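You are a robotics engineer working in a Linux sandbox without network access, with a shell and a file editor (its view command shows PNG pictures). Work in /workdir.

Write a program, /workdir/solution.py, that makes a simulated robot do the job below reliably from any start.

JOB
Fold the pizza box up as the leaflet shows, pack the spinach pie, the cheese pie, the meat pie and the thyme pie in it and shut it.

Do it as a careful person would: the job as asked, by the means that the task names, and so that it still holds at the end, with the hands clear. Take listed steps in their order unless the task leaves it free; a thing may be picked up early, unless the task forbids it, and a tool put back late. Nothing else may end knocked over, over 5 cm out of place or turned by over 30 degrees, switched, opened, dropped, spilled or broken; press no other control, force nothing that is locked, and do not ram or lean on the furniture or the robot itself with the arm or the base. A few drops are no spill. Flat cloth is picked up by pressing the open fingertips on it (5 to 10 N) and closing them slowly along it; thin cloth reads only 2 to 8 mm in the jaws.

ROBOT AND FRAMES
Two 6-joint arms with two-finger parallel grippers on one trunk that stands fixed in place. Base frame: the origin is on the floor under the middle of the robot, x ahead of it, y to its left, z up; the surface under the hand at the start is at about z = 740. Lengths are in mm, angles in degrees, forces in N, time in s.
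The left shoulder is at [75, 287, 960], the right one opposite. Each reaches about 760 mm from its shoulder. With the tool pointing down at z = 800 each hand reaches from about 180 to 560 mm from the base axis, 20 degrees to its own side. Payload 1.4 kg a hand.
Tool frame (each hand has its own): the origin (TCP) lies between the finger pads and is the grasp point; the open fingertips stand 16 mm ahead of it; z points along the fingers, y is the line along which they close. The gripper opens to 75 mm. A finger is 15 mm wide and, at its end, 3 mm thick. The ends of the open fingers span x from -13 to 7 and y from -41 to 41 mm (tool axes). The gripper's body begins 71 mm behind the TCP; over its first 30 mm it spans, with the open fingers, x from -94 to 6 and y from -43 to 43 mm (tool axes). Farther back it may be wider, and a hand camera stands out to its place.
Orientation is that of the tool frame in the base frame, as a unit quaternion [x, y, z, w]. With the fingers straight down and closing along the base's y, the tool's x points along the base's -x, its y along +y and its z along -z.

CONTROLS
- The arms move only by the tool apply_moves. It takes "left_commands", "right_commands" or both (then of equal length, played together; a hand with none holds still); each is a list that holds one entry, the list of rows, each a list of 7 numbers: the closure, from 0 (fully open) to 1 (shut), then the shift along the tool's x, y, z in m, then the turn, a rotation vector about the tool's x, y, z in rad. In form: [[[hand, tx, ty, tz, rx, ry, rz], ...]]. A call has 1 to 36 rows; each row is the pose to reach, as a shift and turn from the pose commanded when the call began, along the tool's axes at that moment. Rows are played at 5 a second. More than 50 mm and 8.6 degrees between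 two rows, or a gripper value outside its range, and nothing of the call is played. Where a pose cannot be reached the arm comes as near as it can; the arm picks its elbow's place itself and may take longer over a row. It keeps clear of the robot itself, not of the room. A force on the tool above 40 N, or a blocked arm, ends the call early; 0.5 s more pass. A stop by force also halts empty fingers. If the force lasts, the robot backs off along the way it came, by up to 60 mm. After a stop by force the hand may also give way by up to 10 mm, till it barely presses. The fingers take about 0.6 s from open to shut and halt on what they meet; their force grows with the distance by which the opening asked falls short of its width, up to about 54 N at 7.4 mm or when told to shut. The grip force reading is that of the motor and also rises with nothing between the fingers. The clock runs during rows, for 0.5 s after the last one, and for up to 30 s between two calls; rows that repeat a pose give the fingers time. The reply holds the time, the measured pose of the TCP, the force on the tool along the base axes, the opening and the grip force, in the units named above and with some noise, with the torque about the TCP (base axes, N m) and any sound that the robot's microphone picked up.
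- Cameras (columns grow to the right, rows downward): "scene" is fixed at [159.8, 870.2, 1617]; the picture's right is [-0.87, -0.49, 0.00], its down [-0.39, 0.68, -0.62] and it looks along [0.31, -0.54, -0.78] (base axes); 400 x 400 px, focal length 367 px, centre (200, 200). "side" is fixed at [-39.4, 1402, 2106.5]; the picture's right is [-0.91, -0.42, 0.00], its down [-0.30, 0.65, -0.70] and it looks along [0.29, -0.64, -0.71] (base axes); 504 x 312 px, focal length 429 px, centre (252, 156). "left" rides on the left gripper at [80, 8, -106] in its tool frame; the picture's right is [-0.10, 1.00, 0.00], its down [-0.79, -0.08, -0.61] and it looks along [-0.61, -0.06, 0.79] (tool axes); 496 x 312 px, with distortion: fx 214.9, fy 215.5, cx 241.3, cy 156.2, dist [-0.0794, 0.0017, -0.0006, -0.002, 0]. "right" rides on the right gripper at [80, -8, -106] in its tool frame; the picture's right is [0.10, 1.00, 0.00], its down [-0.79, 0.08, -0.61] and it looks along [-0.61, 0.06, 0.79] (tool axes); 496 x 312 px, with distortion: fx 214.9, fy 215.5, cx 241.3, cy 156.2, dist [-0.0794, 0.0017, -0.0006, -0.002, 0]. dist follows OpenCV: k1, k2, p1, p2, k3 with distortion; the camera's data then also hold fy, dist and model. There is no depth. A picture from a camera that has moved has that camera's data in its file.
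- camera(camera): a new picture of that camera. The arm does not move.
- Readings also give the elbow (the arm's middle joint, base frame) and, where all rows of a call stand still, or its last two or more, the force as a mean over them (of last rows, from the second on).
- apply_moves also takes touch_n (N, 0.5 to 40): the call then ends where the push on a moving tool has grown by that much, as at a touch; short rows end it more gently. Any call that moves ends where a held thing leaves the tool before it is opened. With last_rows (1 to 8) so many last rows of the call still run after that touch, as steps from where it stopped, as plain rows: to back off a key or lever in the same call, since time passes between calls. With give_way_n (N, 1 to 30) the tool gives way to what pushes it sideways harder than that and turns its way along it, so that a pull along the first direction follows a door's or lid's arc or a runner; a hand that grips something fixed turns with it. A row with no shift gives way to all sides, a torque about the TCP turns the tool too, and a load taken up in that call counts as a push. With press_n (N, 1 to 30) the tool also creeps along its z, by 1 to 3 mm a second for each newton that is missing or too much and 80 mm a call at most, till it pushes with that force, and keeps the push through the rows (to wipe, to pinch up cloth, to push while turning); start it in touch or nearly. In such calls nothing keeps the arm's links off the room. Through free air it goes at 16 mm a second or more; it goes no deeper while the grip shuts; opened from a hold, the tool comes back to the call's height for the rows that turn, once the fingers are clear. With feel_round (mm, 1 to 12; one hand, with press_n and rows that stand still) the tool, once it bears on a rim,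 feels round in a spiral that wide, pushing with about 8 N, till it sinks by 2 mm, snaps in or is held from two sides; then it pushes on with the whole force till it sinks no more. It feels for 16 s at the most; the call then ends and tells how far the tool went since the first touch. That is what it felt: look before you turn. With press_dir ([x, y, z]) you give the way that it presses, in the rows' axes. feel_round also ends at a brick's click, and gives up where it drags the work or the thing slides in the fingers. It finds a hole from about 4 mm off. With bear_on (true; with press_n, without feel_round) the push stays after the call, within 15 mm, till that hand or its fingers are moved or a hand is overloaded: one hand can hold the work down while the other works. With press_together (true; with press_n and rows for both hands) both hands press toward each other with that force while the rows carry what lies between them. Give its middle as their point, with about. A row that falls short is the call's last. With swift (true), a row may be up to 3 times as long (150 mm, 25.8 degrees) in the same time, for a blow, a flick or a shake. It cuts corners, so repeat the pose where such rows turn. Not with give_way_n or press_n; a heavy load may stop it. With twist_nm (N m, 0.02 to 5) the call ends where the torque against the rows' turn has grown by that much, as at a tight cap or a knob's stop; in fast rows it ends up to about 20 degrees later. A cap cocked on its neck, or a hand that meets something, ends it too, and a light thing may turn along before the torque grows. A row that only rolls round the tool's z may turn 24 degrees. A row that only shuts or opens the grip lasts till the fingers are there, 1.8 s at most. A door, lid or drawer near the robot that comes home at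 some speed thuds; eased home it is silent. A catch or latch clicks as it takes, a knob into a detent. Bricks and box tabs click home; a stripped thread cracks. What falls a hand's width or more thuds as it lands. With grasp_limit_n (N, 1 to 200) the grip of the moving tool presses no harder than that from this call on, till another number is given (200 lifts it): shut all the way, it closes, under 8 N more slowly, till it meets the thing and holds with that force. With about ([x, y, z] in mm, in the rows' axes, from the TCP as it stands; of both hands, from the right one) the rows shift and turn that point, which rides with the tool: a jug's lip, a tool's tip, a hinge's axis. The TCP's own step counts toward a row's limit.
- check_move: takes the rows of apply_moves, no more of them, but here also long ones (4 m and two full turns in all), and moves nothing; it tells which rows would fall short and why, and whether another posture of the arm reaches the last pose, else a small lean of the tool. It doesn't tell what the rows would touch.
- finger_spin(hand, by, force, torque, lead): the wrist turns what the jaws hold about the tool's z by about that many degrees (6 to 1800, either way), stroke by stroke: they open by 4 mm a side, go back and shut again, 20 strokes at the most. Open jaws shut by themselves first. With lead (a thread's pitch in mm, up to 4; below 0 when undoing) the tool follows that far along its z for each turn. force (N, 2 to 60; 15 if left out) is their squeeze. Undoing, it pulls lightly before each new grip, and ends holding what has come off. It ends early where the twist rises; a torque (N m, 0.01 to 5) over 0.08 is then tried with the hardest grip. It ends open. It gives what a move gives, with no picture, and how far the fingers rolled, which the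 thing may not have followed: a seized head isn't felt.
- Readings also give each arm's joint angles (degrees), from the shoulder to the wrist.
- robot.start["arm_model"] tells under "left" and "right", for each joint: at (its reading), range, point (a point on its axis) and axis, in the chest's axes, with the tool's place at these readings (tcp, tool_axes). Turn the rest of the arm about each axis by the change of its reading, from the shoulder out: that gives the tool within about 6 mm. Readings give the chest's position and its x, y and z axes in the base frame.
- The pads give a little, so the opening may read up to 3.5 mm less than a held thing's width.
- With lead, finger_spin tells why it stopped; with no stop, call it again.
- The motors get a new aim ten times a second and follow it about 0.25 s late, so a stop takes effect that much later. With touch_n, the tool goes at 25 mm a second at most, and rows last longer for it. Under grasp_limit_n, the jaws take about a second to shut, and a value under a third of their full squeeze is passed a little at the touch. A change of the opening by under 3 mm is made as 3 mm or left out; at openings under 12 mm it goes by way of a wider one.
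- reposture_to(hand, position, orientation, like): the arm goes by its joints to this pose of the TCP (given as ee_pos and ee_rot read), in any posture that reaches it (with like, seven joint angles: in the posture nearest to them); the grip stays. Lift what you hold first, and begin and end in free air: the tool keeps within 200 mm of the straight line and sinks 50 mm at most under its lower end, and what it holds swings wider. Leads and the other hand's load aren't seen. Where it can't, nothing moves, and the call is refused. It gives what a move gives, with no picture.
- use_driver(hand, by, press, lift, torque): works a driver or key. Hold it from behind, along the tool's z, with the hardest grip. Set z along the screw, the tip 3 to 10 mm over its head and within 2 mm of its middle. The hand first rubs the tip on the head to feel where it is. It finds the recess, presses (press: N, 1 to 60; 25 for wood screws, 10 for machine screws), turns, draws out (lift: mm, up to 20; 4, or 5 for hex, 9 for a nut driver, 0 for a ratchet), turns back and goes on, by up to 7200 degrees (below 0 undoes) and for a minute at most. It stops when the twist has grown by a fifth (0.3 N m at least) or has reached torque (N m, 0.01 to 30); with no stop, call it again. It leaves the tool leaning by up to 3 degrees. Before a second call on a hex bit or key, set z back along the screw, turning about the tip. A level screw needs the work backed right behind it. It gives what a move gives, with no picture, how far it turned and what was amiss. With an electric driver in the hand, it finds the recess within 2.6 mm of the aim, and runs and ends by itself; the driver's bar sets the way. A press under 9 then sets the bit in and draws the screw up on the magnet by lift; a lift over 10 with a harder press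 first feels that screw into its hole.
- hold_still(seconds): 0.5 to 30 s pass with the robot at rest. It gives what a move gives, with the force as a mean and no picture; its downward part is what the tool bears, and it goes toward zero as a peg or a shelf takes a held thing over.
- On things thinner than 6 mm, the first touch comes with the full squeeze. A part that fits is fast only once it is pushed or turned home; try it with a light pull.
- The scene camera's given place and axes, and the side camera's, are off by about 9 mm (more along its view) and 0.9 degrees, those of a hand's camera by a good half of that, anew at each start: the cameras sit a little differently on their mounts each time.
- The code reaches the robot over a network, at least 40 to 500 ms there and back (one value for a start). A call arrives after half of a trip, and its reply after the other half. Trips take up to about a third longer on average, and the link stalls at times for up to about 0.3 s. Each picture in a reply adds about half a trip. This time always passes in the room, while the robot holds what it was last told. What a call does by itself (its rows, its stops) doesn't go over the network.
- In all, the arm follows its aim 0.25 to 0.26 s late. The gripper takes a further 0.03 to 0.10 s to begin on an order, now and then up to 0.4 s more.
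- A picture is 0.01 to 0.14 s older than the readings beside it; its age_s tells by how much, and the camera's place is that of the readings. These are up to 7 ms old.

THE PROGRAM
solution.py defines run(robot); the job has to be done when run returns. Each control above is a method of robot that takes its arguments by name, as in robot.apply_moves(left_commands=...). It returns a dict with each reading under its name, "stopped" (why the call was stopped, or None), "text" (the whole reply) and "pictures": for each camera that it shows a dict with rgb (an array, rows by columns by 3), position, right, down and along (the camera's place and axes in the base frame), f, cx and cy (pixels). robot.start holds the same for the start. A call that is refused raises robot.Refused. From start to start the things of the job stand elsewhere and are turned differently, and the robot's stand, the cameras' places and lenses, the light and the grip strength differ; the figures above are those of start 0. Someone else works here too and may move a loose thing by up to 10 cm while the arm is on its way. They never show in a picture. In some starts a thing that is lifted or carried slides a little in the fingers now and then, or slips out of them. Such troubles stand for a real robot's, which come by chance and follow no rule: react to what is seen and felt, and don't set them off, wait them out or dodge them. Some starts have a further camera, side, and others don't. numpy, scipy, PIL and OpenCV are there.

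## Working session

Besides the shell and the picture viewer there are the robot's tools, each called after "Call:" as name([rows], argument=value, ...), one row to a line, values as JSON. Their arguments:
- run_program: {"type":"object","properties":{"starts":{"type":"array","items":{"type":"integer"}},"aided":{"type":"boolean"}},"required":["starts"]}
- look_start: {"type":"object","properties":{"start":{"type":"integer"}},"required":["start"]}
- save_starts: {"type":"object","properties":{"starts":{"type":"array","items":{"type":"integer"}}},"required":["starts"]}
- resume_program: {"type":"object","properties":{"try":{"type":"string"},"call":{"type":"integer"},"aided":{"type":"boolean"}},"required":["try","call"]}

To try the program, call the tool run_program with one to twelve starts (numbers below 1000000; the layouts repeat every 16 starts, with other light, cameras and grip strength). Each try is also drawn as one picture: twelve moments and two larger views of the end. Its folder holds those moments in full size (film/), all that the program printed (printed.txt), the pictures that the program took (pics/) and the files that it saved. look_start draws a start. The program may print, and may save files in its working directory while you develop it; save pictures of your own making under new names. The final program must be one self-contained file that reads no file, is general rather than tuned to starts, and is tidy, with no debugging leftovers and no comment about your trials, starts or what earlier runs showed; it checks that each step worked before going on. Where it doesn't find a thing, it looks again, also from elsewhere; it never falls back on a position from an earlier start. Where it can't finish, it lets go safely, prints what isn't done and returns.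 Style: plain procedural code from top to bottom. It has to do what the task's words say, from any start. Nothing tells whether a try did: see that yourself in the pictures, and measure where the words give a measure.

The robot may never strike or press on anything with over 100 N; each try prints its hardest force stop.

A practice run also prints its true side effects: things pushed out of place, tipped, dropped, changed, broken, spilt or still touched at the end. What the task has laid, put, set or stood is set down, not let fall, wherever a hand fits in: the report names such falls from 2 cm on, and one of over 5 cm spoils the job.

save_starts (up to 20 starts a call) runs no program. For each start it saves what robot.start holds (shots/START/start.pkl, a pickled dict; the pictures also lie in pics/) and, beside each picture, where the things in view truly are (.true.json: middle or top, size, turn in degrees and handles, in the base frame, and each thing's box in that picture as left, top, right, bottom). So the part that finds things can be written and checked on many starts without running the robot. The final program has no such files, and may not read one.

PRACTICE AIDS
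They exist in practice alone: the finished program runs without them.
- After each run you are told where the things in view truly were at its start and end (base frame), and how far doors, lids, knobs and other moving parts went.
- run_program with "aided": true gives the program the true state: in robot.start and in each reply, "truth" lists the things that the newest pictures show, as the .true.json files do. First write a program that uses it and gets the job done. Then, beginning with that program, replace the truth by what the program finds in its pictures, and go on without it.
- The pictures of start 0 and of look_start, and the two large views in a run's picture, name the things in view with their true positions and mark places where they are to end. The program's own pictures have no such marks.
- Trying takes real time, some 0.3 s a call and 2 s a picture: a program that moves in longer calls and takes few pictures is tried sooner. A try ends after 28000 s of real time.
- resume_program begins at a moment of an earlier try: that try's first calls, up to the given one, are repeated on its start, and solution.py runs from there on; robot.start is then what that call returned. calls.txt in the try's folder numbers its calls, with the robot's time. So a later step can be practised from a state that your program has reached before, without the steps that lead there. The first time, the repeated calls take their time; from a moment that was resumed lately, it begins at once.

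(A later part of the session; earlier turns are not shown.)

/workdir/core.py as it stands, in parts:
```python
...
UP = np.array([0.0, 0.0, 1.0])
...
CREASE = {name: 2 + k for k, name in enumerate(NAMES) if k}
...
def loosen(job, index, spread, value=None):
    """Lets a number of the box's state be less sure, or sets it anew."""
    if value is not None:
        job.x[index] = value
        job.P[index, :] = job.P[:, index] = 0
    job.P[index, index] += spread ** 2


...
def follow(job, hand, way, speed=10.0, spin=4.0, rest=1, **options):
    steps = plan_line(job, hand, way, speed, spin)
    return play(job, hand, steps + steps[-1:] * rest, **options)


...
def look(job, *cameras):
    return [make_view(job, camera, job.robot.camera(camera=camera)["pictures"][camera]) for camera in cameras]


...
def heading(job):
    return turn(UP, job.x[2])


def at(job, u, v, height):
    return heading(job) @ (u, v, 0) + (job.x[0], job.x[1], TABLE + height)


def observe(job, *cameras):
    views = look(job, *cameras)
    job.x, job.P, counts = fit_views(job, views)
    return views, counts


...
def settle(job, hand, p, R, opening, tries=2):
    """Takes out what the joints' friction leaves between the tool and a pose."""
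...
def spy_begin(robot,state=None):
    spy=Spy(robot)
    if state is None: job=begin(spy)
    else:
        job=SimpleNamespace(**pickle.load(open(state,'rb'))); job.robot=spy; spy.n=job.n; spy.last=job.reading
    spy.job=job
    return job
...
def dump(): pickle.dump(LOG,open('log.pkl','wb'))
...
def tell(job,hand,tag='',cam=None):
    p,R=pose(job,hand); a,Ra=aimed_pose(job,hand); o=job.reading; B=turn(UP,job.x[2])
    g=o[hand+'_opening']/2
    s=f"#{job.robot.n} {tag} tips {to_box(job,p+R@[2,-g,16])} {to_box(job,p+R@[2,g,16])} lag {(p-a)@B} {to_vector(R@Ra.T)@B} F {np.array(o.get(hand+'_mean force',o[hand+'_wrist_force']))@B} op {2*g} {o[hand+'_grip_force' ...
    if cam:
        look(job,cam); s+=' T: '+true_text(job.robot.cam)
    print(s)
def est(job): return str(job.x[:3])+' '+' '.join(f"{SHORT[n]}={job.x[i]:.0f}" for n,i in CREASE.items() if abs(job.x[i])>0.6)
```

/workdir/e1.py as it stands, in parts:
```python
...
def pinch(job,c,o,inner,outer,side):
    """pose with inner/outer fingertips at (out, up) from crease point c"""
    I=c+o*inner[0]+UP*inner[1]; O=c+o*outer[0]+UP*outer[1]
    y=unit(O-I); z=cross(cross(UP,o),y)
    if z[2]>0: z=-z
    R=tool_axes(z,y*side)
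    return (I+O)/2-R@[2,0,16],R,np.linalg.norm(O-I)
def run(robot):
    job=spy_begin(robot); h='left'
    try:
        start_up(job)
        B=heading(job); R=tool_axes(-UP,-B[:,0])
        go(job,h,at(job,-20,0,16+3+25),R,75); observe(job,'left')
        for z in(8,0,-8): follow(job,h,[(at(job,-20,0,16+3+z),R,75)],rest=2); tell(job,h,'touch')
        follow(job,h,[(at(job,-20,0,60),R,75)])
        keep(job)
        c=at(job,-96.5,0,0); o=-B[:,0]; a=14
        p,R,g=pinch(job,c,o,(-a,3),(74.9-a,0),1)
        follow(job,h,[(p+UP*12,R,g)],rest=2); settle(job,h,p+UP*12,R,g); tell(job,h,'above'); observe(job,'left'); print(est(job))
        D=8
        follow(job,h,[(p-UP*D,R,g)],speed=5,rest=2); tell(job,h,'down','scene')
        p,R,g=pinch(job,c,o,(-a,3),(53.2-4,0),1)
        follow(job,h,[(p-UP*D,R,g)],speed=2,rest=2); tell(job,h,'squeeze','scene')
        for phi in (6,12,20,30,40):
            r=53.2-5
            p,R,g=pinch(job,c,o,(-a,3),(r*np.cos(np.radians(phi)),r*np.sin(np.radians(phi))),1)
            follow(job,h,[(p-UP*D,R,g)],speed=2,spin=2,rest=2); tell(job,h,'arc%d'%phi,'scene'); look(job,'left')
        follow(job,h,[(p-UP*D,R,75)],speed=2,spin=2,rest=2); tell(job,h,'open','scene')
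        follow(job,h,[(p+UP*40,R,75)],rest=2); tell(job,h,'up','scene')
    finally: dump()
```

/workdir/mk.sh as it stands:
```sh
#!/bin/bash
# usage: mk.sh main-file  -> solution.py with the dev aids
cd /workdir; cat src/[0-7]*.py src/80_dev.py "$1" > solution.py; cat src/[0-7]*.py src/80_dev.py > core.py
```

Call:
run_program(starts=[9], aided=true)

```text
start 9: the program ran to its end; ended at 53 s after 43 calls; force stops 0; side effects: none; picture: runs/006_start9/film.png
truly, at the start (base frame, mm): pizza box middle [359.0, 180.0, 741.0], turned 1.0 degrees; spinach pie middle [542.0, -238.0, 754.0], turned 141.0 degrees; pizza box inside top [359.0, 182.0, 743.0], turned 1.0 degrees; cheese pie middle [427.0, -247.0, 753.0], turned -47.0 degrees; meat pie middle [489.0, -181.0, 753.0], turned 132.0 degrees; thyme pie middle [484.0, -300.0, 753.0], turned 145.0 degrees; pizza box left front ear middle [237.0, 51.0, 741.0], turned to -0.0 degrees (shut 90.0, open 0.0); pizza box front wall middle [360.0, 52.0, 741.0], turned to -0.0 degrees (shut 90.0, open 0.0); pizza box wall top middle [361.0, 22.0, 741.0], turned to -0.0 degrees (shut 90.0, open 0.0); pizza box inner wall middle [361.0, -7.0, 741.0], turned to 0.0 degrees (shut 90.0, open 0.0); pizza box left side middle [236.0, 179.0, 741.0], turned to 0.0 degrees (shut 90.0, open 0.0); pizza box right front ear middle [483.0, 54.0, 741.0], turned to -0.0 degrees (shut 90.0, open 0.0); red tin middle [410.0, -830.0, 760.0], turned -96.0 degrees; pizza box left back ear middle [235.0, 307.0, 741.0], turned to 0.0 degrees (shut 90.0, open 0.0); pizza box right side middle [482.0, 181.0, 741.0], turned to 0.0 degrees (shut 90.0, open 0.0); pizza box back wall middle [358.0, 308.0, 741.0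], turned to -0.0 degrees (shut 90.0, open 0.0)
truly, at the end (base frame, mm): pizza box middle [359.0, 180.0, 741.0], turned 1.0 degrees; spinach pie middle [542.0, -238.0, 754.0], turned 141.0 degrees; pizza box inside top [359.0, 181.0, 743.0], turned 1.0 degrees; cheese pie middle [427.0, -247.0, 753.0], turned -47.0 degrees; meat pie middle [489.0, -181.0, 753.0], turned 132.0 degrees; thyme pie middle [484.0, -300.0, 753.0], turned 145.0 degrees; pizza box left side middle [236.0, 179.0, 742.0], turned to 0.0 degrees (shut 90.0, open 0.0); pizza box left front ear middle [237.0, 51.0, 742.0], turned to 0.0 degrees (shut 90.0, open 0.0); pizza box left back ear middle [235.0, 306.0, 742.0], turned to 0.0 degrees (shut 90.0, open 0.0); pizza box front wall middle [360.0, 51.0, 742.0], turned to 0.1 degrees (shut 90.0, open 0.0); pizza box back wall middle [358.0, 308.0, 742.0], turned to 0.0 degrees (shut 90.0, open 0.0); pizza box wall top middle [360.0, 22.0, 742.0], turned to -0.0 degrees (shut 90.0, open 0.0); pizza box inner wall middle [360.0, -8.0, 742.0], turned to -0.0 degrees (shut 90.0, open 0.0); pizza box right side middle [482.0, 181.0, 741.0], turned to 0.0 degrees (shut 90.0, open 0.0); pizza box left lid wing middle [243.0, 434.0, 742.0], turned to 0.0 degrees (shut 90.0, open 0.0); pizza box right front ear middle [483.0, 53.0, 742.0], turned to 0.0 degrees (shut 90.0, open 0.0)
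truly, parts that move: pizza box left front ear turns from 90 (shut) to 0 (open) degrees: -0 at the start, -0 to -0 on the way, 0 at the end; pizza box front wall turns from 90 (shut) to 0 (open) degrees: -0 at the start, -0 to 0.1 on the way, 0.1 at the end; pizza box wall top turns from 90 (shut) to 0 (open) degrees: -0 at the start, -0 to -0 on the way, -0 at the end; pizza box inner wall turns from 90 (shut) to 0 (open) degrees: 0 at the start, 0 to 0 on the way, -0 at the end; pizza box left side turns from 90 (shut) to 0 (open) degrees: 0 at the start, 0 to 11.6 on the way, 0 at the end; pizza box right front ear turns from 90 (shut) to 0 (open) degrees: -0 at the start, -0 to -0 on the way, 0 at the end; pizza box left back ear turns from 90 (shut) to 0 (open) degrees: 0 at the start, 0 to 0 on the way, 0 at the end; pizza box right side turns from 90 (shut) to 0 (open) degrees: 0 at the start, 0 to 0 on the way, 0 at the end
True [198. 200.] [363.7 165.4   0.6]  [ 0.6 -0.3 -1.   0.1 -0.2 -0. ]
True [158. 160.] [367.7 167.2   0.7]  [ 0.1 -0.4 -1.1  0.  -0.1 -0. ]
True [132. 133.] [367.9 168.8   0.6]  [ 0.6 -0.9 -1.1 -0.1 -0.3 -0.1]
False [137. 138.] [367.5 168.9   0.6]  [ 1.4 -0.9 -0.4 -0.1 -0.7 -0.1]
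True [180. 187.] [367.6 168.2   0.6]  [ 1.3 -1.5 -0.2 -0.3 -0.8 -0.2]
#13 touch tips [19.2 -1.7 13.2] [-55.8  -1.9  12.5] lag [1.7 0.1 1.9] [ 0.3 -0.5  0.2] F [0.2 0.  0.2] op 75.0 0.1
#14 touch tips [18.8 -1.6  4.7] [-56.2  -1.9   4.3] lag [1.3 0.2 1.5] [ 0.3 -0.3  0.2] F [-0.3 -0.   0.5] op 75.0 0.0
#15 touch tips [19.4 -1.8  1.7] [-55.6  -2.1   1.2] lag [ 1.9 -0.1  6.4] [ 0.3 -0.4  0.2] F [0.1 1.2 5.9] op 75.0 0.0
== kept 16 
#19 above tips [-82.1   0.4  15.5] [-157.     0.4   12.1] lag [-1.1  0.1  0.1] [-0.   0.1 -0.1] F [-0.5  0.3  0.1] op 75.0 0.0
[367.4 168.2   0.6] 
#21 down tips [-81.9  -0.2   3.1] [-156.7   -0.2   -0.1] lag [ 0.7 -0.2  8. ] [-0.5 -0.1 -0.1] F [-0.5  3.9 17.1] op 74.9 0.0 T:  | [359.0, 180.0, 741.0] 1.0 tilt 0
#23 squeeze tips [-85.3  -0.1   2.1] [-150.    -0.2    0.1] lag [-3.2 -0.2  7.6] [-0.4  0.9  0.1] F [-5.7  3.9 18.4] op 64.7 8.1 T:  | [358.0, 180.0, 741.0] 0.0 tilt 0
#25 arc6 tips [-86.5  -0.1   2.1] [-149.4   -0.1    4.8] lag [-4.3 -0.1  7.4] [-0.4  0.5 -0. ] F [-3.7  2.2 11.1] op 63.0 8.1 T: ns=6 | [359.0, 180.0, 741.0] 1.0 tilt 0
#28 arc12 tips [-86.   -0.7   2.2] [-148.2   -0.5   10. ] lag [-3.8 -0.7  7.6] [-0.2  0.6 -0.1] F [-3.4  2.5 10.6] op 62.7 6.5 T: ns=12 | [359.0, 180.0, 741.0] 1.0 tilt 0
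#31 arc20 tips [-85.8  -0.7   2. ] [-145.6   -0.6   16.3] lag [-3.3 -0.7  7.3] [-0.3  0.7  0. ] F [-2.   1.4  7.7] op 61.4 0.1 T:  | [359.0, 180.0, 741.0] 1.0 tilt 0
#34 arc30 tips [-86.1  -0.3   2. ] [-143.2   -0.1   24.7] lag [-4.  -0.2  7.7] [-0.4  0.9 -0.1] F [-1.5  1.1  6.2] op 61.4 0.1 T:  | [359.0, 180.0, 741.0] 1.0 tilt 0
#37 arc40 tips [-86.1  -0.3   2. ] [-136.8   -0.3   30.7] lag [-3.2 -0.4  7.2] [-0.1  0.7  0. ] F [-0.7  0.6  4.5] op 58.3 0.0 T:  | [359.0, 180.0, 741.0] 1.0 tilt 0
#40 open tips [-85.8  -0.2   1.7] [-149.6    0.    40.6] lag [-9.  -0.1 11.8] [-0.3  2.6 -0. ] F [0.  0.4 5.9] op 74.7 0.0 T:  | [359.0, 180.0, 741.0] 1.0 tilt 0
#42 up tips [-77.4  -0.5  36.9] [-143.    -0.3   73.3] lag [-2.1 -0.5 -2. ] [-0.3  0.3 -0.1] F [-0.3 -0.2 -0.7] op 75.0 0.1 T:  | [359.0, 180.0, 741.0] 1.0 tilt 0
```

```bash
cd /workdir
python3 - <<'EOF'
s=open('/workdir/e1.py').read()
i=s.index("def run(robot)")
open('/workdir/ecommon.py','w').write(s[:i])
EOF
cat ecommon.py - > e2.py <<'EOF'
def run(robot):
    job=spy_begin(robot,'/workdir/runs/006_start9/state_16.pkl'); h='left'
    try:
        B=heading(job); D=5
        for top in (25,40,55,70):
            c=at(job,-96.5,0,0); o=-B[:,0]; a=14
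            p,R,g=pinch(job,c,o,(-a,3),(74.9-a,0),1)
            follow(job,h,[(p+UP*12,R,g)],rest=2); settle(job,h,p+UP*12,R,g); loosen(job,0,3); loosen(job,CREASE['near side'],10); observe(job,'left','scene'); print(est(job))
            c=at(job,-96.5,0,0); p,R,g=pinch(job,c,o,(-a,3),(74.9-a,0),1)
            follow(job,h,[(p-UP*D,R,g)],speed=5,rest=2); tell(job,h,'down')
            p,R,g=pinch(job,c,o,(-a,3),(53.2,0),1)
            follow(job,h,[(p-UP*D,R,0)],speed=2,rest=4,grasp_limit_n=6); tell(job,h,'squeeze','scene')
            way=[]
            for phi in np.arange(5,top+1,5):
                r=53.2
                p,R,g=pinch(job,c,o,(-a,3),(r*np.cos(np.radians(phi)),r*np.sin(np.radians(phi))),1)
                way.append((p-UP*D,R,0))
            follow(job,h,way,speed=3,spin=2,rest=2); tell(job,h,'arc%d'%phi,'scene'); look(job,'left')
            follow(job,h,[(p+UP*5,R,75)],speed=2,spin=2,rest=2); tell(job,h,'open','scene')
            follow(job,h,[(p+UP*40,R,75)],rest=2); tell(job,h,'up','scene')
    finally: dump()
EOF
./mk.sh e2.py
```

```text
(no output)
```

Call:
resume_program(try="runs/006_start9", call=16, aided=true)

```text
start 9: the program crashed; ended at 95 s after 49 calls; force stops 0; side effects: pie box is still touched; pie box left side is still touched; picture: runs/007_start9/film.png
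truly, at the start (base frame, mm): pizza box middle [359.0, 180.0, 741.0], turned 1.0 degrees; spinach pie middle [542.0, -238.0, 754.0], turned 141.0 degrees; pizza box inside top [359.0, 182.0, 743.0], turned 1.0 degrees; cheese pie middle [427.0, -247.0, 753.0], turned -47.0 degrees; meat pie middle [489.0, -181.0, 753.0], turned 132.0 degrees; thyme pie middle [484.0, -300.0, 753.0], turned 145.0 degrees; pizza box left front ear middle [237.0, 51.0, 741.0], turned to -0.0 degrees (shut 90.0, open 0.0); pizza box front wall middle [360.0, 52.0, 741.0], turned to -0.0 degrees (shut 90.0, open 0.0); pizza box wall top middle [361.0, 22.0, 741.0], turned to -0.0 degrees (shut 90.0, open 0.0); pizza box inner wall middle [361.0, -7.0, 741.0], turned to 0.0 degrees (shut 90.0, open 0.0); pizza box left side middle [236.0, 179.0, 741.0], turned to 0.0 degrees (shut 90.0, open 0.0); pizza box right front ear middle [483.0, 54.0, 741.0], turned to -0.0 degrees (shut 90.0, open 0.0); red tin middle [410.0, -830.0, 760.0], turned -96.0 degrees; pizza box left back ear middle [235.0, 307.0, 741.0], turned to 0.0 degrees (shut 90.0, open 0.0); pizza box right side middle [482.0, 181.0, 741.0], turned to 0.0 degrees (shut 90.0, open 0.0); pizza box back wall middle [358.0, 308.0, 741.0], turned to -0.0 degrees (shut 90.0, open 0.0)
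truly, at the end (base frame, mm): pizza box middle [357.0, 178.0, 741.0], turned 0.0 degrees; spinach pie middle [542.0, -238.0, 754.0], turned 141.0 degrees; pizza box inside top [357.0, 180.0, 743.0], turned 0.0 degrees; cheese pie middle [427.0, -247.0, 753.0], turned -47.0 degrees; meat pie middle [489.0, -181.0, 753.0], turned 132.0 degrees; thyme pie middle [484.0, -300.0, 753.0], turned 145.0 degrees; pizza box left side middle [233.0, 178.0, 742.0], turned to 0.1 degrees (shut 90.0, open 0.0); pizza box left front ear middle [234.0, 50.0, 742.0], turned to 0.0 degrees (shut 90.0, open 0.0); pizza box left back ear middle [233.0, 305.0, 742.0], turned to 0.0 degrees (shut 90.0, open 0.0); pizza box front wall middle [357.0, 50.0, 742.0], turned to 0.1 degrees (shut 90.0, open 0.0); pizza box back wall middle [356.0, 307.0, 742.0], turned to 0.0 degrees (shut 90.0, open 0.0); pizza box wall top middle [357.0, 20.0, 742.0], turned to 0.0 degrees (shut 90.0, open 0.0); pizza box inner wall middle [358.0, -9.0, 742.0], turned to 0.0 degrees (shut 90.0, open 0.0); pizza box right side middle [480.0, 179.0, 742.0], turned to 0.0 degrees (shut 90.0, open 0.0); pizza box left lid wing middle [242.0, 433.0, 742.0], turned to 0.0 degrees (shut 90.0, open 0.0); pizza box right front ear middle [480.0, 51.0, 742.0], turned to 0.1 degrees (shut 90.0, open 0.0)
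truly, parts that move: pizza box left front ear turns from 90 (shut) to 0 (open) degrees: -0 at the start, -0 to -0 on the way, 0 at the end; pizza box front wall turns from 90 (shut) to 0 (open) degrees: -0 at the start, -0 to 0.1 on the way, 0.1 at the end; pizza box wall top turns from 90 (shut) to 0 (open) degrees: -0 at the start, -0 to -0 on the way, 0 at the end; pizza box inner wall turns from 90 (shut) to 0 (open) degrees: 0 at the start, 0 to 0 on the way, 0 at the end; pizza box left side turns from 90 (shut) to 0 (open) degrees: 0 at the start, 0 to 1.1 on the way, 0.1 at the end; pizza box right front ear turns from 90 (shut) to 0 (open) degrees: -0 at the start, -0 to 0.1 on the way, 0.1 at the end; pizza box left back ear turns from 90 (shut) to 0 (open) degrees: 0 at the start, 0 to 0 on the way, 0 at the end; pizza box right side turns from 90 (shut) to 0 (open) degrees: 0 at the start, 0 to 0 on the way, 0 at the end
8] op 75.0 0.1
#37 squeeze tips [-88.8  -0.9   2.3] [-150.    -0.8    0.2] lag [-3.1 -0.8  4.7] [-0.2  0.5 -0.2] F [-3.5  2.6 11.1] op 61.2 4.6 T: ns=1 | [359.0, 179.0, 741.0] 1.0 tilt 0
#39 arc40 tips [-109.6   -0.4   13.7] [-109.6   -0.4   13.7] lag [ 0.2 -0.4  0.2] [ 0.1 -0.3 -0.2] F [-1.7 -0.1  0.7] op 0.0 0.1 T:  | [360.0, 179.0, 741.0] 1.0 tilt 0
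#42 open tips [-79.5  -0.6   3.1] [-144.3   -0.4   40.7] lag [-1.9 -0.6 -1.8] [ 0.1  0.4 -0.3] F [ 0.2 -0.2 -0.6] op 74.9 0.0 T:  | [360.0, 179.0, 742.0] 1.0 tilt 0
#44 up tips [-79.7  -0.2  37.9] [-144.6   -0.1   75.4] lag [-2.2 -0.1 -2. ] [-0.1  0.3 -0.2] F [ 0.2  0.3 -0.7] op 74.9 0.0 T:  | [360.0, 179.0, 742.0] 1.0 tilt 0
[367.4 166.7   0.5] ns=2
#50 down tips [-81.8  -0.9   3.2] [-156.6   -1.2    0.1] lag [ 0.7 -0.9  5.1] [-0.3 -0.1  0.1] F [-0.6  2.7 10.2] op 74.9 0.2
#51 squeeze tips [-88.1  -1.5   2.4] [-150.1   -1.6    0.3] lag [-2.8 -1.5  4.8] [-0.3  0.6 -0. ] F [-3.7  3.1 11.8] op 62.1 7.2 T:  | [359.0, 179.0, 741.0] 0.0 tilt 0
#53 arc55 tips [-104.7    0.1   18.1] [-104.7    0.1   18.1] lag [-0.   0.  -0.1] [ 0.4 -0.5  0.1] F [-1.4  0.2  0.6] op 0.0 46.4 T:  | [358.0, 179.0, 741.0] 0.0 tilt 0
#56 open tips [-81.5   0.6   2.5] [-135.9    0.5   53.8] lag [-3.7  0.6 -0.3] [0. 1. 0.] F [ 0.8 -0.3 -0.4] op 74.8 0.0 T:  | [358.0, 179.0, 741.0] 0.0 tilt 0
#58 up tips [-77.8   0.1  35.7] [-133.     0.1   86.2] lag [-0.6  0.1 -2.3] [-0.1  0.   0. ] F [ 0.5 -0.1 -0.8] op 74.8 0.1 T:  | [358.0, 179.0, 741.0] 0.0 tilt 0
[365.7 166.2   0.4] ns=2
#63 down tips [-81.8  -1.1   3. ] [-156.5   -1.4    0.1] lag [ 0.8 -1.1  5. ] [-0.3  0.1  0. ] F [-0.2  1.5  7.9] op 74.8 0.0
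#64 squeeze tips [-87.8  -1.7   2.5] [-150.7   -1.6    0.1] lag [-3.1 -1.5  4.8] [-0.4  0.4 -0.3] F [-2.6  1.6  9.1] op 63.0 7.6 T:  | [357.0, 178.0, 741.0] 0.0 tilt 0
Traceback (most recent call last):
  File "solution.py", line 703, in run
    follow(job,h,way,speed=3,spin=2,rest=2); tell(job,h,'arc%d'%phi,'scene'); look(job,'left')
    ~~~~~~^^^^^^^^^^^^^^^^^^^^^^^^^^^^^^^^^
  File "solution.py", line 566, in follow
    steps = plan_line(job, hand, way, speed, spin)
  File "solution.py", line 559, in plan_line
    raise Failed("a pose is out of the %s arm's reach" % hand)
<run_path>.Failed: a pose is out of the left arm's reach
```

```bash
cd /workdir; ls; wc -l src/*.py; cat mk.sh
```

```text
boxm.py
core.py
e1.py
e2.py
ecommon.py
empty.py
h0.py
h1.py
kin.py
lib0.py
mk.sh
pics
res5.pkl
runs
shots
solution.py
src
start0
t.py
v
   54 src/00_head.py
   74 src/10_arm.py
   98 src/20_box.py
  258 src/30_see.py
  100 src/40_move.py
   39 src/50_steps.py
   46 src/80_dev.py
  669 total
#!/bin/bash
# usage: mk.sh main-file  -> solution.py with the dev aids
cd /workdir; cat src/[0-7]*.py src/80_dev.py "$1" > solution.py; cat src/[0-7]*.py src/80_dev.py > core.py
```

```bash
cd /workdir; cat src/00_head.py src/10_arm.py src/20_box.py
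```

```text
"""Folds a pizza box from its flat blank, packs four pies into it and shuts it."""
from types import SimpleNamespace

import cv2
import numpy as np
from scipy.spatial.transform import Rotation

TABLE = 740.0
HANDS = ("left", "right")
UP = np.array([0.0, 0.0, 1.0])


class Failed(Exception):
    """A step could not be done."""


# ---------------------------------------------------------------- small geometry

def turn(axis, degrees):
    x, y, z = axis
    c, s = np.cos(np.radians(degrees)), np.sin(np.radians(degrees))
    k = 1 - c
    return np.array([[c + x * x * k, x * y * k - z * s, x * z * k + y * s],
                     [y * x * k + z * s, c + y * y * k, y * z * k - x * s],
                     [z * x * k - y * s, z * y * k + x * s, c + z * z * k]])


def from_vector(degrees):
    size = np.linalg.norm(degrees)
    return turn(np.asarray(degrees) / size, size) if size > 1e-9 else np.eye(3)


def to_vector(R):
    return np.degrees(Rotation.from_matrix(R).as_rotvec())


def unit(v):
    v = np.asarray(v, float)
    return v / (np.linalg.norm(v, axis=-1, keepdims=True) + 1e-12)


def cross(a, b):
    return np.stack([a[..., 1] * b[..., 2] - a[..., 2] * b[..., 1],
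                     a[..., 2] * b[..., 0] - a[..., 0] * b[..., 2],
                     a[..., 0] * b[..., 1] - a[..., 1] * b[..., 0]], -1)


def tool_axes(z, y):
    """The tool's axes with the fingers along z, closing as nearly along y as may be."""
    z = unit(z)
    x = unit(cross(np.asarray(y, float), z))
    return np.array([x, cross(z, x), z]).T


# ---------------------------------------------------------------- the arms

JOINTS = [0, 1, 3, 4, 5, 6]
LINK_MASS = np.array([1.2, 0.8, 0.45, 0.4, 0.7])
# How an arm differs from its readings: joint offsets, joint scale, sag per N m,
# place and lean of its foot, place and lean of its camera.
OFFSET, SCALE, SAG, FOOT, MOUNT = slice(0, 6), slice(6, 12), slice(12, 16), slice(16, 22), slice(22, 28)
ARM_MEAN = np.r_[np.zeros(12), 0.0, 0.4, 0.6, 0.3, np.zeros(12)]
ARM_SPREAD = np.r_[[2.0] * 3, [3.0] * 3, [1.0] * 6, 0.2, 0.4, 0.6, 0.6, 9, 7, 4, 1, 1.2, 1, 4, 4, 4, 0.5, 0.5, 0.5]
MID_JOINTS = np.array([0, 20, 90, 60, 90, 0])


def make_arm(start, hand):
    model = start["arm_model"][hand]
    chest, axes = np.array(start["chest position"]), np.array(start["chest axes"]).T
    return SimpleNamespace(
        at=np.array(model["at"])[JOINTS], range=np.array(model["range"])[JOINTS],
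        points=np.array(model["point"])[JOINTS] @ axes.T + chest,
        axes=unit(np.array(model["axis"])[JOINTS] @ axes.T), tcp=axes @ model["tcp"] + chest,
        R=Rotation.from_matrix(axes @ np.array(model["tool_axes"]).T).as_matrix())


def forward(arm, q):
    """The tool's place and axes, and each joint's place and axis, at these joint angles."""
    R, t = np.eye(3), np.zeros(3)
    points, axes = np.empty((6, 3)), np.empty((6, 3))
    for i in range(6):
        points[i], axes[i] = R @ arm.points[i] + t, R @ arm.axes[i]
        R = R @ turn(arm.axes[i], q[i] - arm.at[i])
        t = points[i] - R @ arm.points[i]
    return R @ arm.tcp + t, R @ arm.R, points, axes


def weight_torques(p, R, points, axes):
    centres = np.vstack([(points[1:4] + points[2:5]) / 2, points[5], p + R @ [-40, 0, -80]])
    arms = [LINK_MASS[j - 1:] @ (centres[j - 1:] - points[j]) for j in range(1, 5)]
    return 9.81e-3 * (cross(np.array(arms), -UP) * axes[1:5]).sum(1)


def true_forward(arm, errors, q):
    """Where the tool truly is when the joints read q."""
    sag = np.r_[0, errors[SAG] * weight_torques(*forward(arm, q)), 0]
    p, R, points, axes = forward(arm, q + errors[OFFSET] + errors[SCALE] * (q - MID_JOINTS) / 100 + sag)
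    lean, foot = from_vector(errors[FOOT][3:]), arm.points[0]
    shift = foot + errors[FOOT][:3] - lean @ foot
    return lean @ p + shift, lean @ R, points @ lean.T + shift, axes @ lean.T


def error_effects(arm, errors, q, point):
    """Shift (mm) and turn (degrees) of a point on the tool for a unit of each of the arm's errors."""
    p, R, points, axes = true_forward(arm, errors, q)
    joint = np.vstack([np.radians(cross(axes, point - points)).T, axes.T])
    foot = np.eye(6)
    foot[:3, 3:] = np.radians(cross(np.eye(3), point - arm.points[0])).T
    return np.hstack([joint, joint * (q - MID_JOINTS) / 100, joint[:, 1:5] * weight_torques(p, R, points, axes),
                      foot, np.zeros((6, 6))])


def inverse(arm, errors, p, R, q):
    """Joint readings that bring the tool truly to a pose, and how far they fall short of it."""
    for _ in range(40):
        now, axes_now, points, axes = true_forward(arm, errors, q)
        miss = np.r_[p - now, 3.5 * to_vector(R @ axes_now.T)]
        if np.linalg.norm(miss) < 0.1:
            break
        J = np.vstack([np.radians(cross(axes, now - points)).T, 3.5 * axes.T])
        step = np.linalg.solve(J.T @ J + 0.005 * np.eye(6), J.T @ miss)
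        moved = np.clip(q + step * min(1, 25 / np.abs(step).max()), arm.range[:, 0] + 1, arm.range[:, 1] - 1)
        if np.abs(moved - q).max() < 0.005:
            break
        q = moved
    return q, np.linalg.norm(miss)


# ---------------------------------------------------------------- the blank
# Flat, in mm from the middle of its bottom: u across it, v along it toward the lid.

HALF_CARD = 1.5


def mirrored(points):
    return [(-u, v) for u, v in points[::-1]]


def symmetric(points):
    return points + mirrored(points)


SIDE = [(96.5, -98.3), (149.7, -98.3), (149.7, 98.3), (96.5, 98.3)]
BACK_EAR = [(98.8, 98.3), (147.9, 98.3), (147.9, 137.5), (138.3, 159), (98.8, 159)]
FRONT_EAR = [(u, -v) for u, v in BACK_EAR[::-1]]
WING = [(91.9, 163), (103, 167.6), (116.6, 180.4), (126.6, 195.6), (135, 212.6), (135, 326), (91.9, 341.6)]
INNER = [(36, -213.5), (38, -216.5), (68, -216.5), (70, -213.5), (90.6, -213.5), (93.4, -161.5)]
# Each panel: what it hangs on, a point of its crease, the crease's axis, its outline.
PANELS = {
    "bottom": (None, None, None, symmetric([(96.5, -101.6), (96.5, 101.6)])),
    "far side": ("bottom", (96.5, 0), (0, -1), SIDE),
    "near side": ("bottom", (-96.5, 0), (0, 1), mirrored(SIDE)),
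    "far front ear": ("far side", (123, -98.3), (-1, 0), FRONT_EAR),
    "near front ear": ("near side", (-123, -98.3), (-1, 0), mirrored(FRONT_EAR)),
    "far back ear": ("far side", (123, 98.3), (1, 0), BACK_EAR),
    "near back ear": ("near side", (-123, 98.3), (1, 0), mirrored(BACK_EAR)),
    "front": ("bottom", (0, -101.6), (-1, 0), symmetric([(96, -154.8), (96, -101.6)])),
    "top": ("front", (0, -154.8), (-1, 0), symmetric([(93.4, -161.5), (93.4, -154.8)])),
    "inner": ("top", (0, -161.5), (-1, 0), symmetric(INNER)),
    "back": ("bottom", (0, 101.6), (1, 0), symmetric([(95.5, 101.6), (95.5, 154.6)])),
    "lid": ("back", (0, 154.6), (1, 0), symmetric([(91.9, 154.6), (91.9, 348.2)])),
    "far wing": ("lid", (91.9, 270), (0, -1), WING),
    "near wing": ("lid", (-91.9, 270), (0, 1), mirrored(WING)),
    "flap": ("lid", (0, 348.2), (1, 0), symmetric([(85.7, 348.2), (74.4, 392.5)])),
}
NAMES = list(PANELS)
OUTLINES = [np.array(panel[3], float) for panel in PANELS.values()]
# The box's state: x, y and heading of its bottom, then the angle of each crease.
CREASE = {name: 2 + k for k, name in enumerate(NAMES) if k}


def hangs_on(name, other):
    return name is not None and (name == other or hangs_on(PANELS[name][0], other))


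CARRIES = np.array([[hangs_on(name, other) for other in NAMES[1:]] for name in NAMES], float)


def panel_frames(box):
    """For each panel the turn and shift that take it from the flat blank to its place."""
    R, t = np.empty((len(NAMES), 3, 3)), np.empty((len(NAMES), 3))
    R[0], t[0] = turn(UP, box[2]), (box[0], box[1], TABLE + HALF_CARD)
    for name, index in CREASE.items():
        parent, point, axis, _ = PANELS[name]
        k, j, point = index - 2, NAMES.index(parent), np.array([*point, 0.0])
        R[k] = R[j] @ turn((*axis, 0), box[index])
        t[k] = t[j] + R[j] @ point - R[k] @ point
    return R, t


def placed(frames, panel, local):
    return np.einsum("nij,nj->ni", frames[0][panel], local) + frames[1][panel]


def within(outline, points):
    a, b = outline[:, None], np.roll(outline, -1, 0)[:, None]
    spans = (a[..., 1] > points[:, 1]) != (b[..., 1] > points[:, 1])
    x = a[..., 0] + (points[:, 1] - a[..., 1]) * (b[..., 0] - a[..., 0]) / (b[..., 1] - a[..., 1] + 1e-12)
    return (spans & (points[:, 0] < x)).sum(0) % 2 == 1


def first_card(frames, eye, points):
    """On each ray from the eye through a point: how far (1 at the point) the first card lies, and which."""
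    nearest, which = np.full(len(points), np.inf), np.full(len(points), -1)
    for k, outline in enumerate(OUTLINES):
        origin, rays = (eye - frames[1][k]) @ frames[0][k], (points - eye) @ frames[0][k]
        for face in (-HALF_CARD, HALF_CARD):
            far = (face - origin[2]) / (rays[:, 2] + 1e-12)
            met = (far > 0) & (far < nearest) & within(outline, origin[:2] + far[:, None] * rays[:, :2])
            nearest[met], which[met] = far[met], k
    return nearest, which


def edge_points(spacing):
    rows = []
    for k, outline in enumerate(OUTLINES):
        for a, b in zip(outline, np.roll(outline, -1, 0)):
            count = int(np.linalg.norm(b - a) / spacing)
            rows += [(k, *(a + (b - a) * (i + 0.5) / count), 0, *unit(b - a), 0) for i in range(count)]
    rows = np.array(rows)
    return rows[:, 0].astype(int), rows[:, 1:4], rows[:, 4:7]


EDGE_PANEL, EDGE_POINT, EDGE_WAY = edge_points(5.0)
```

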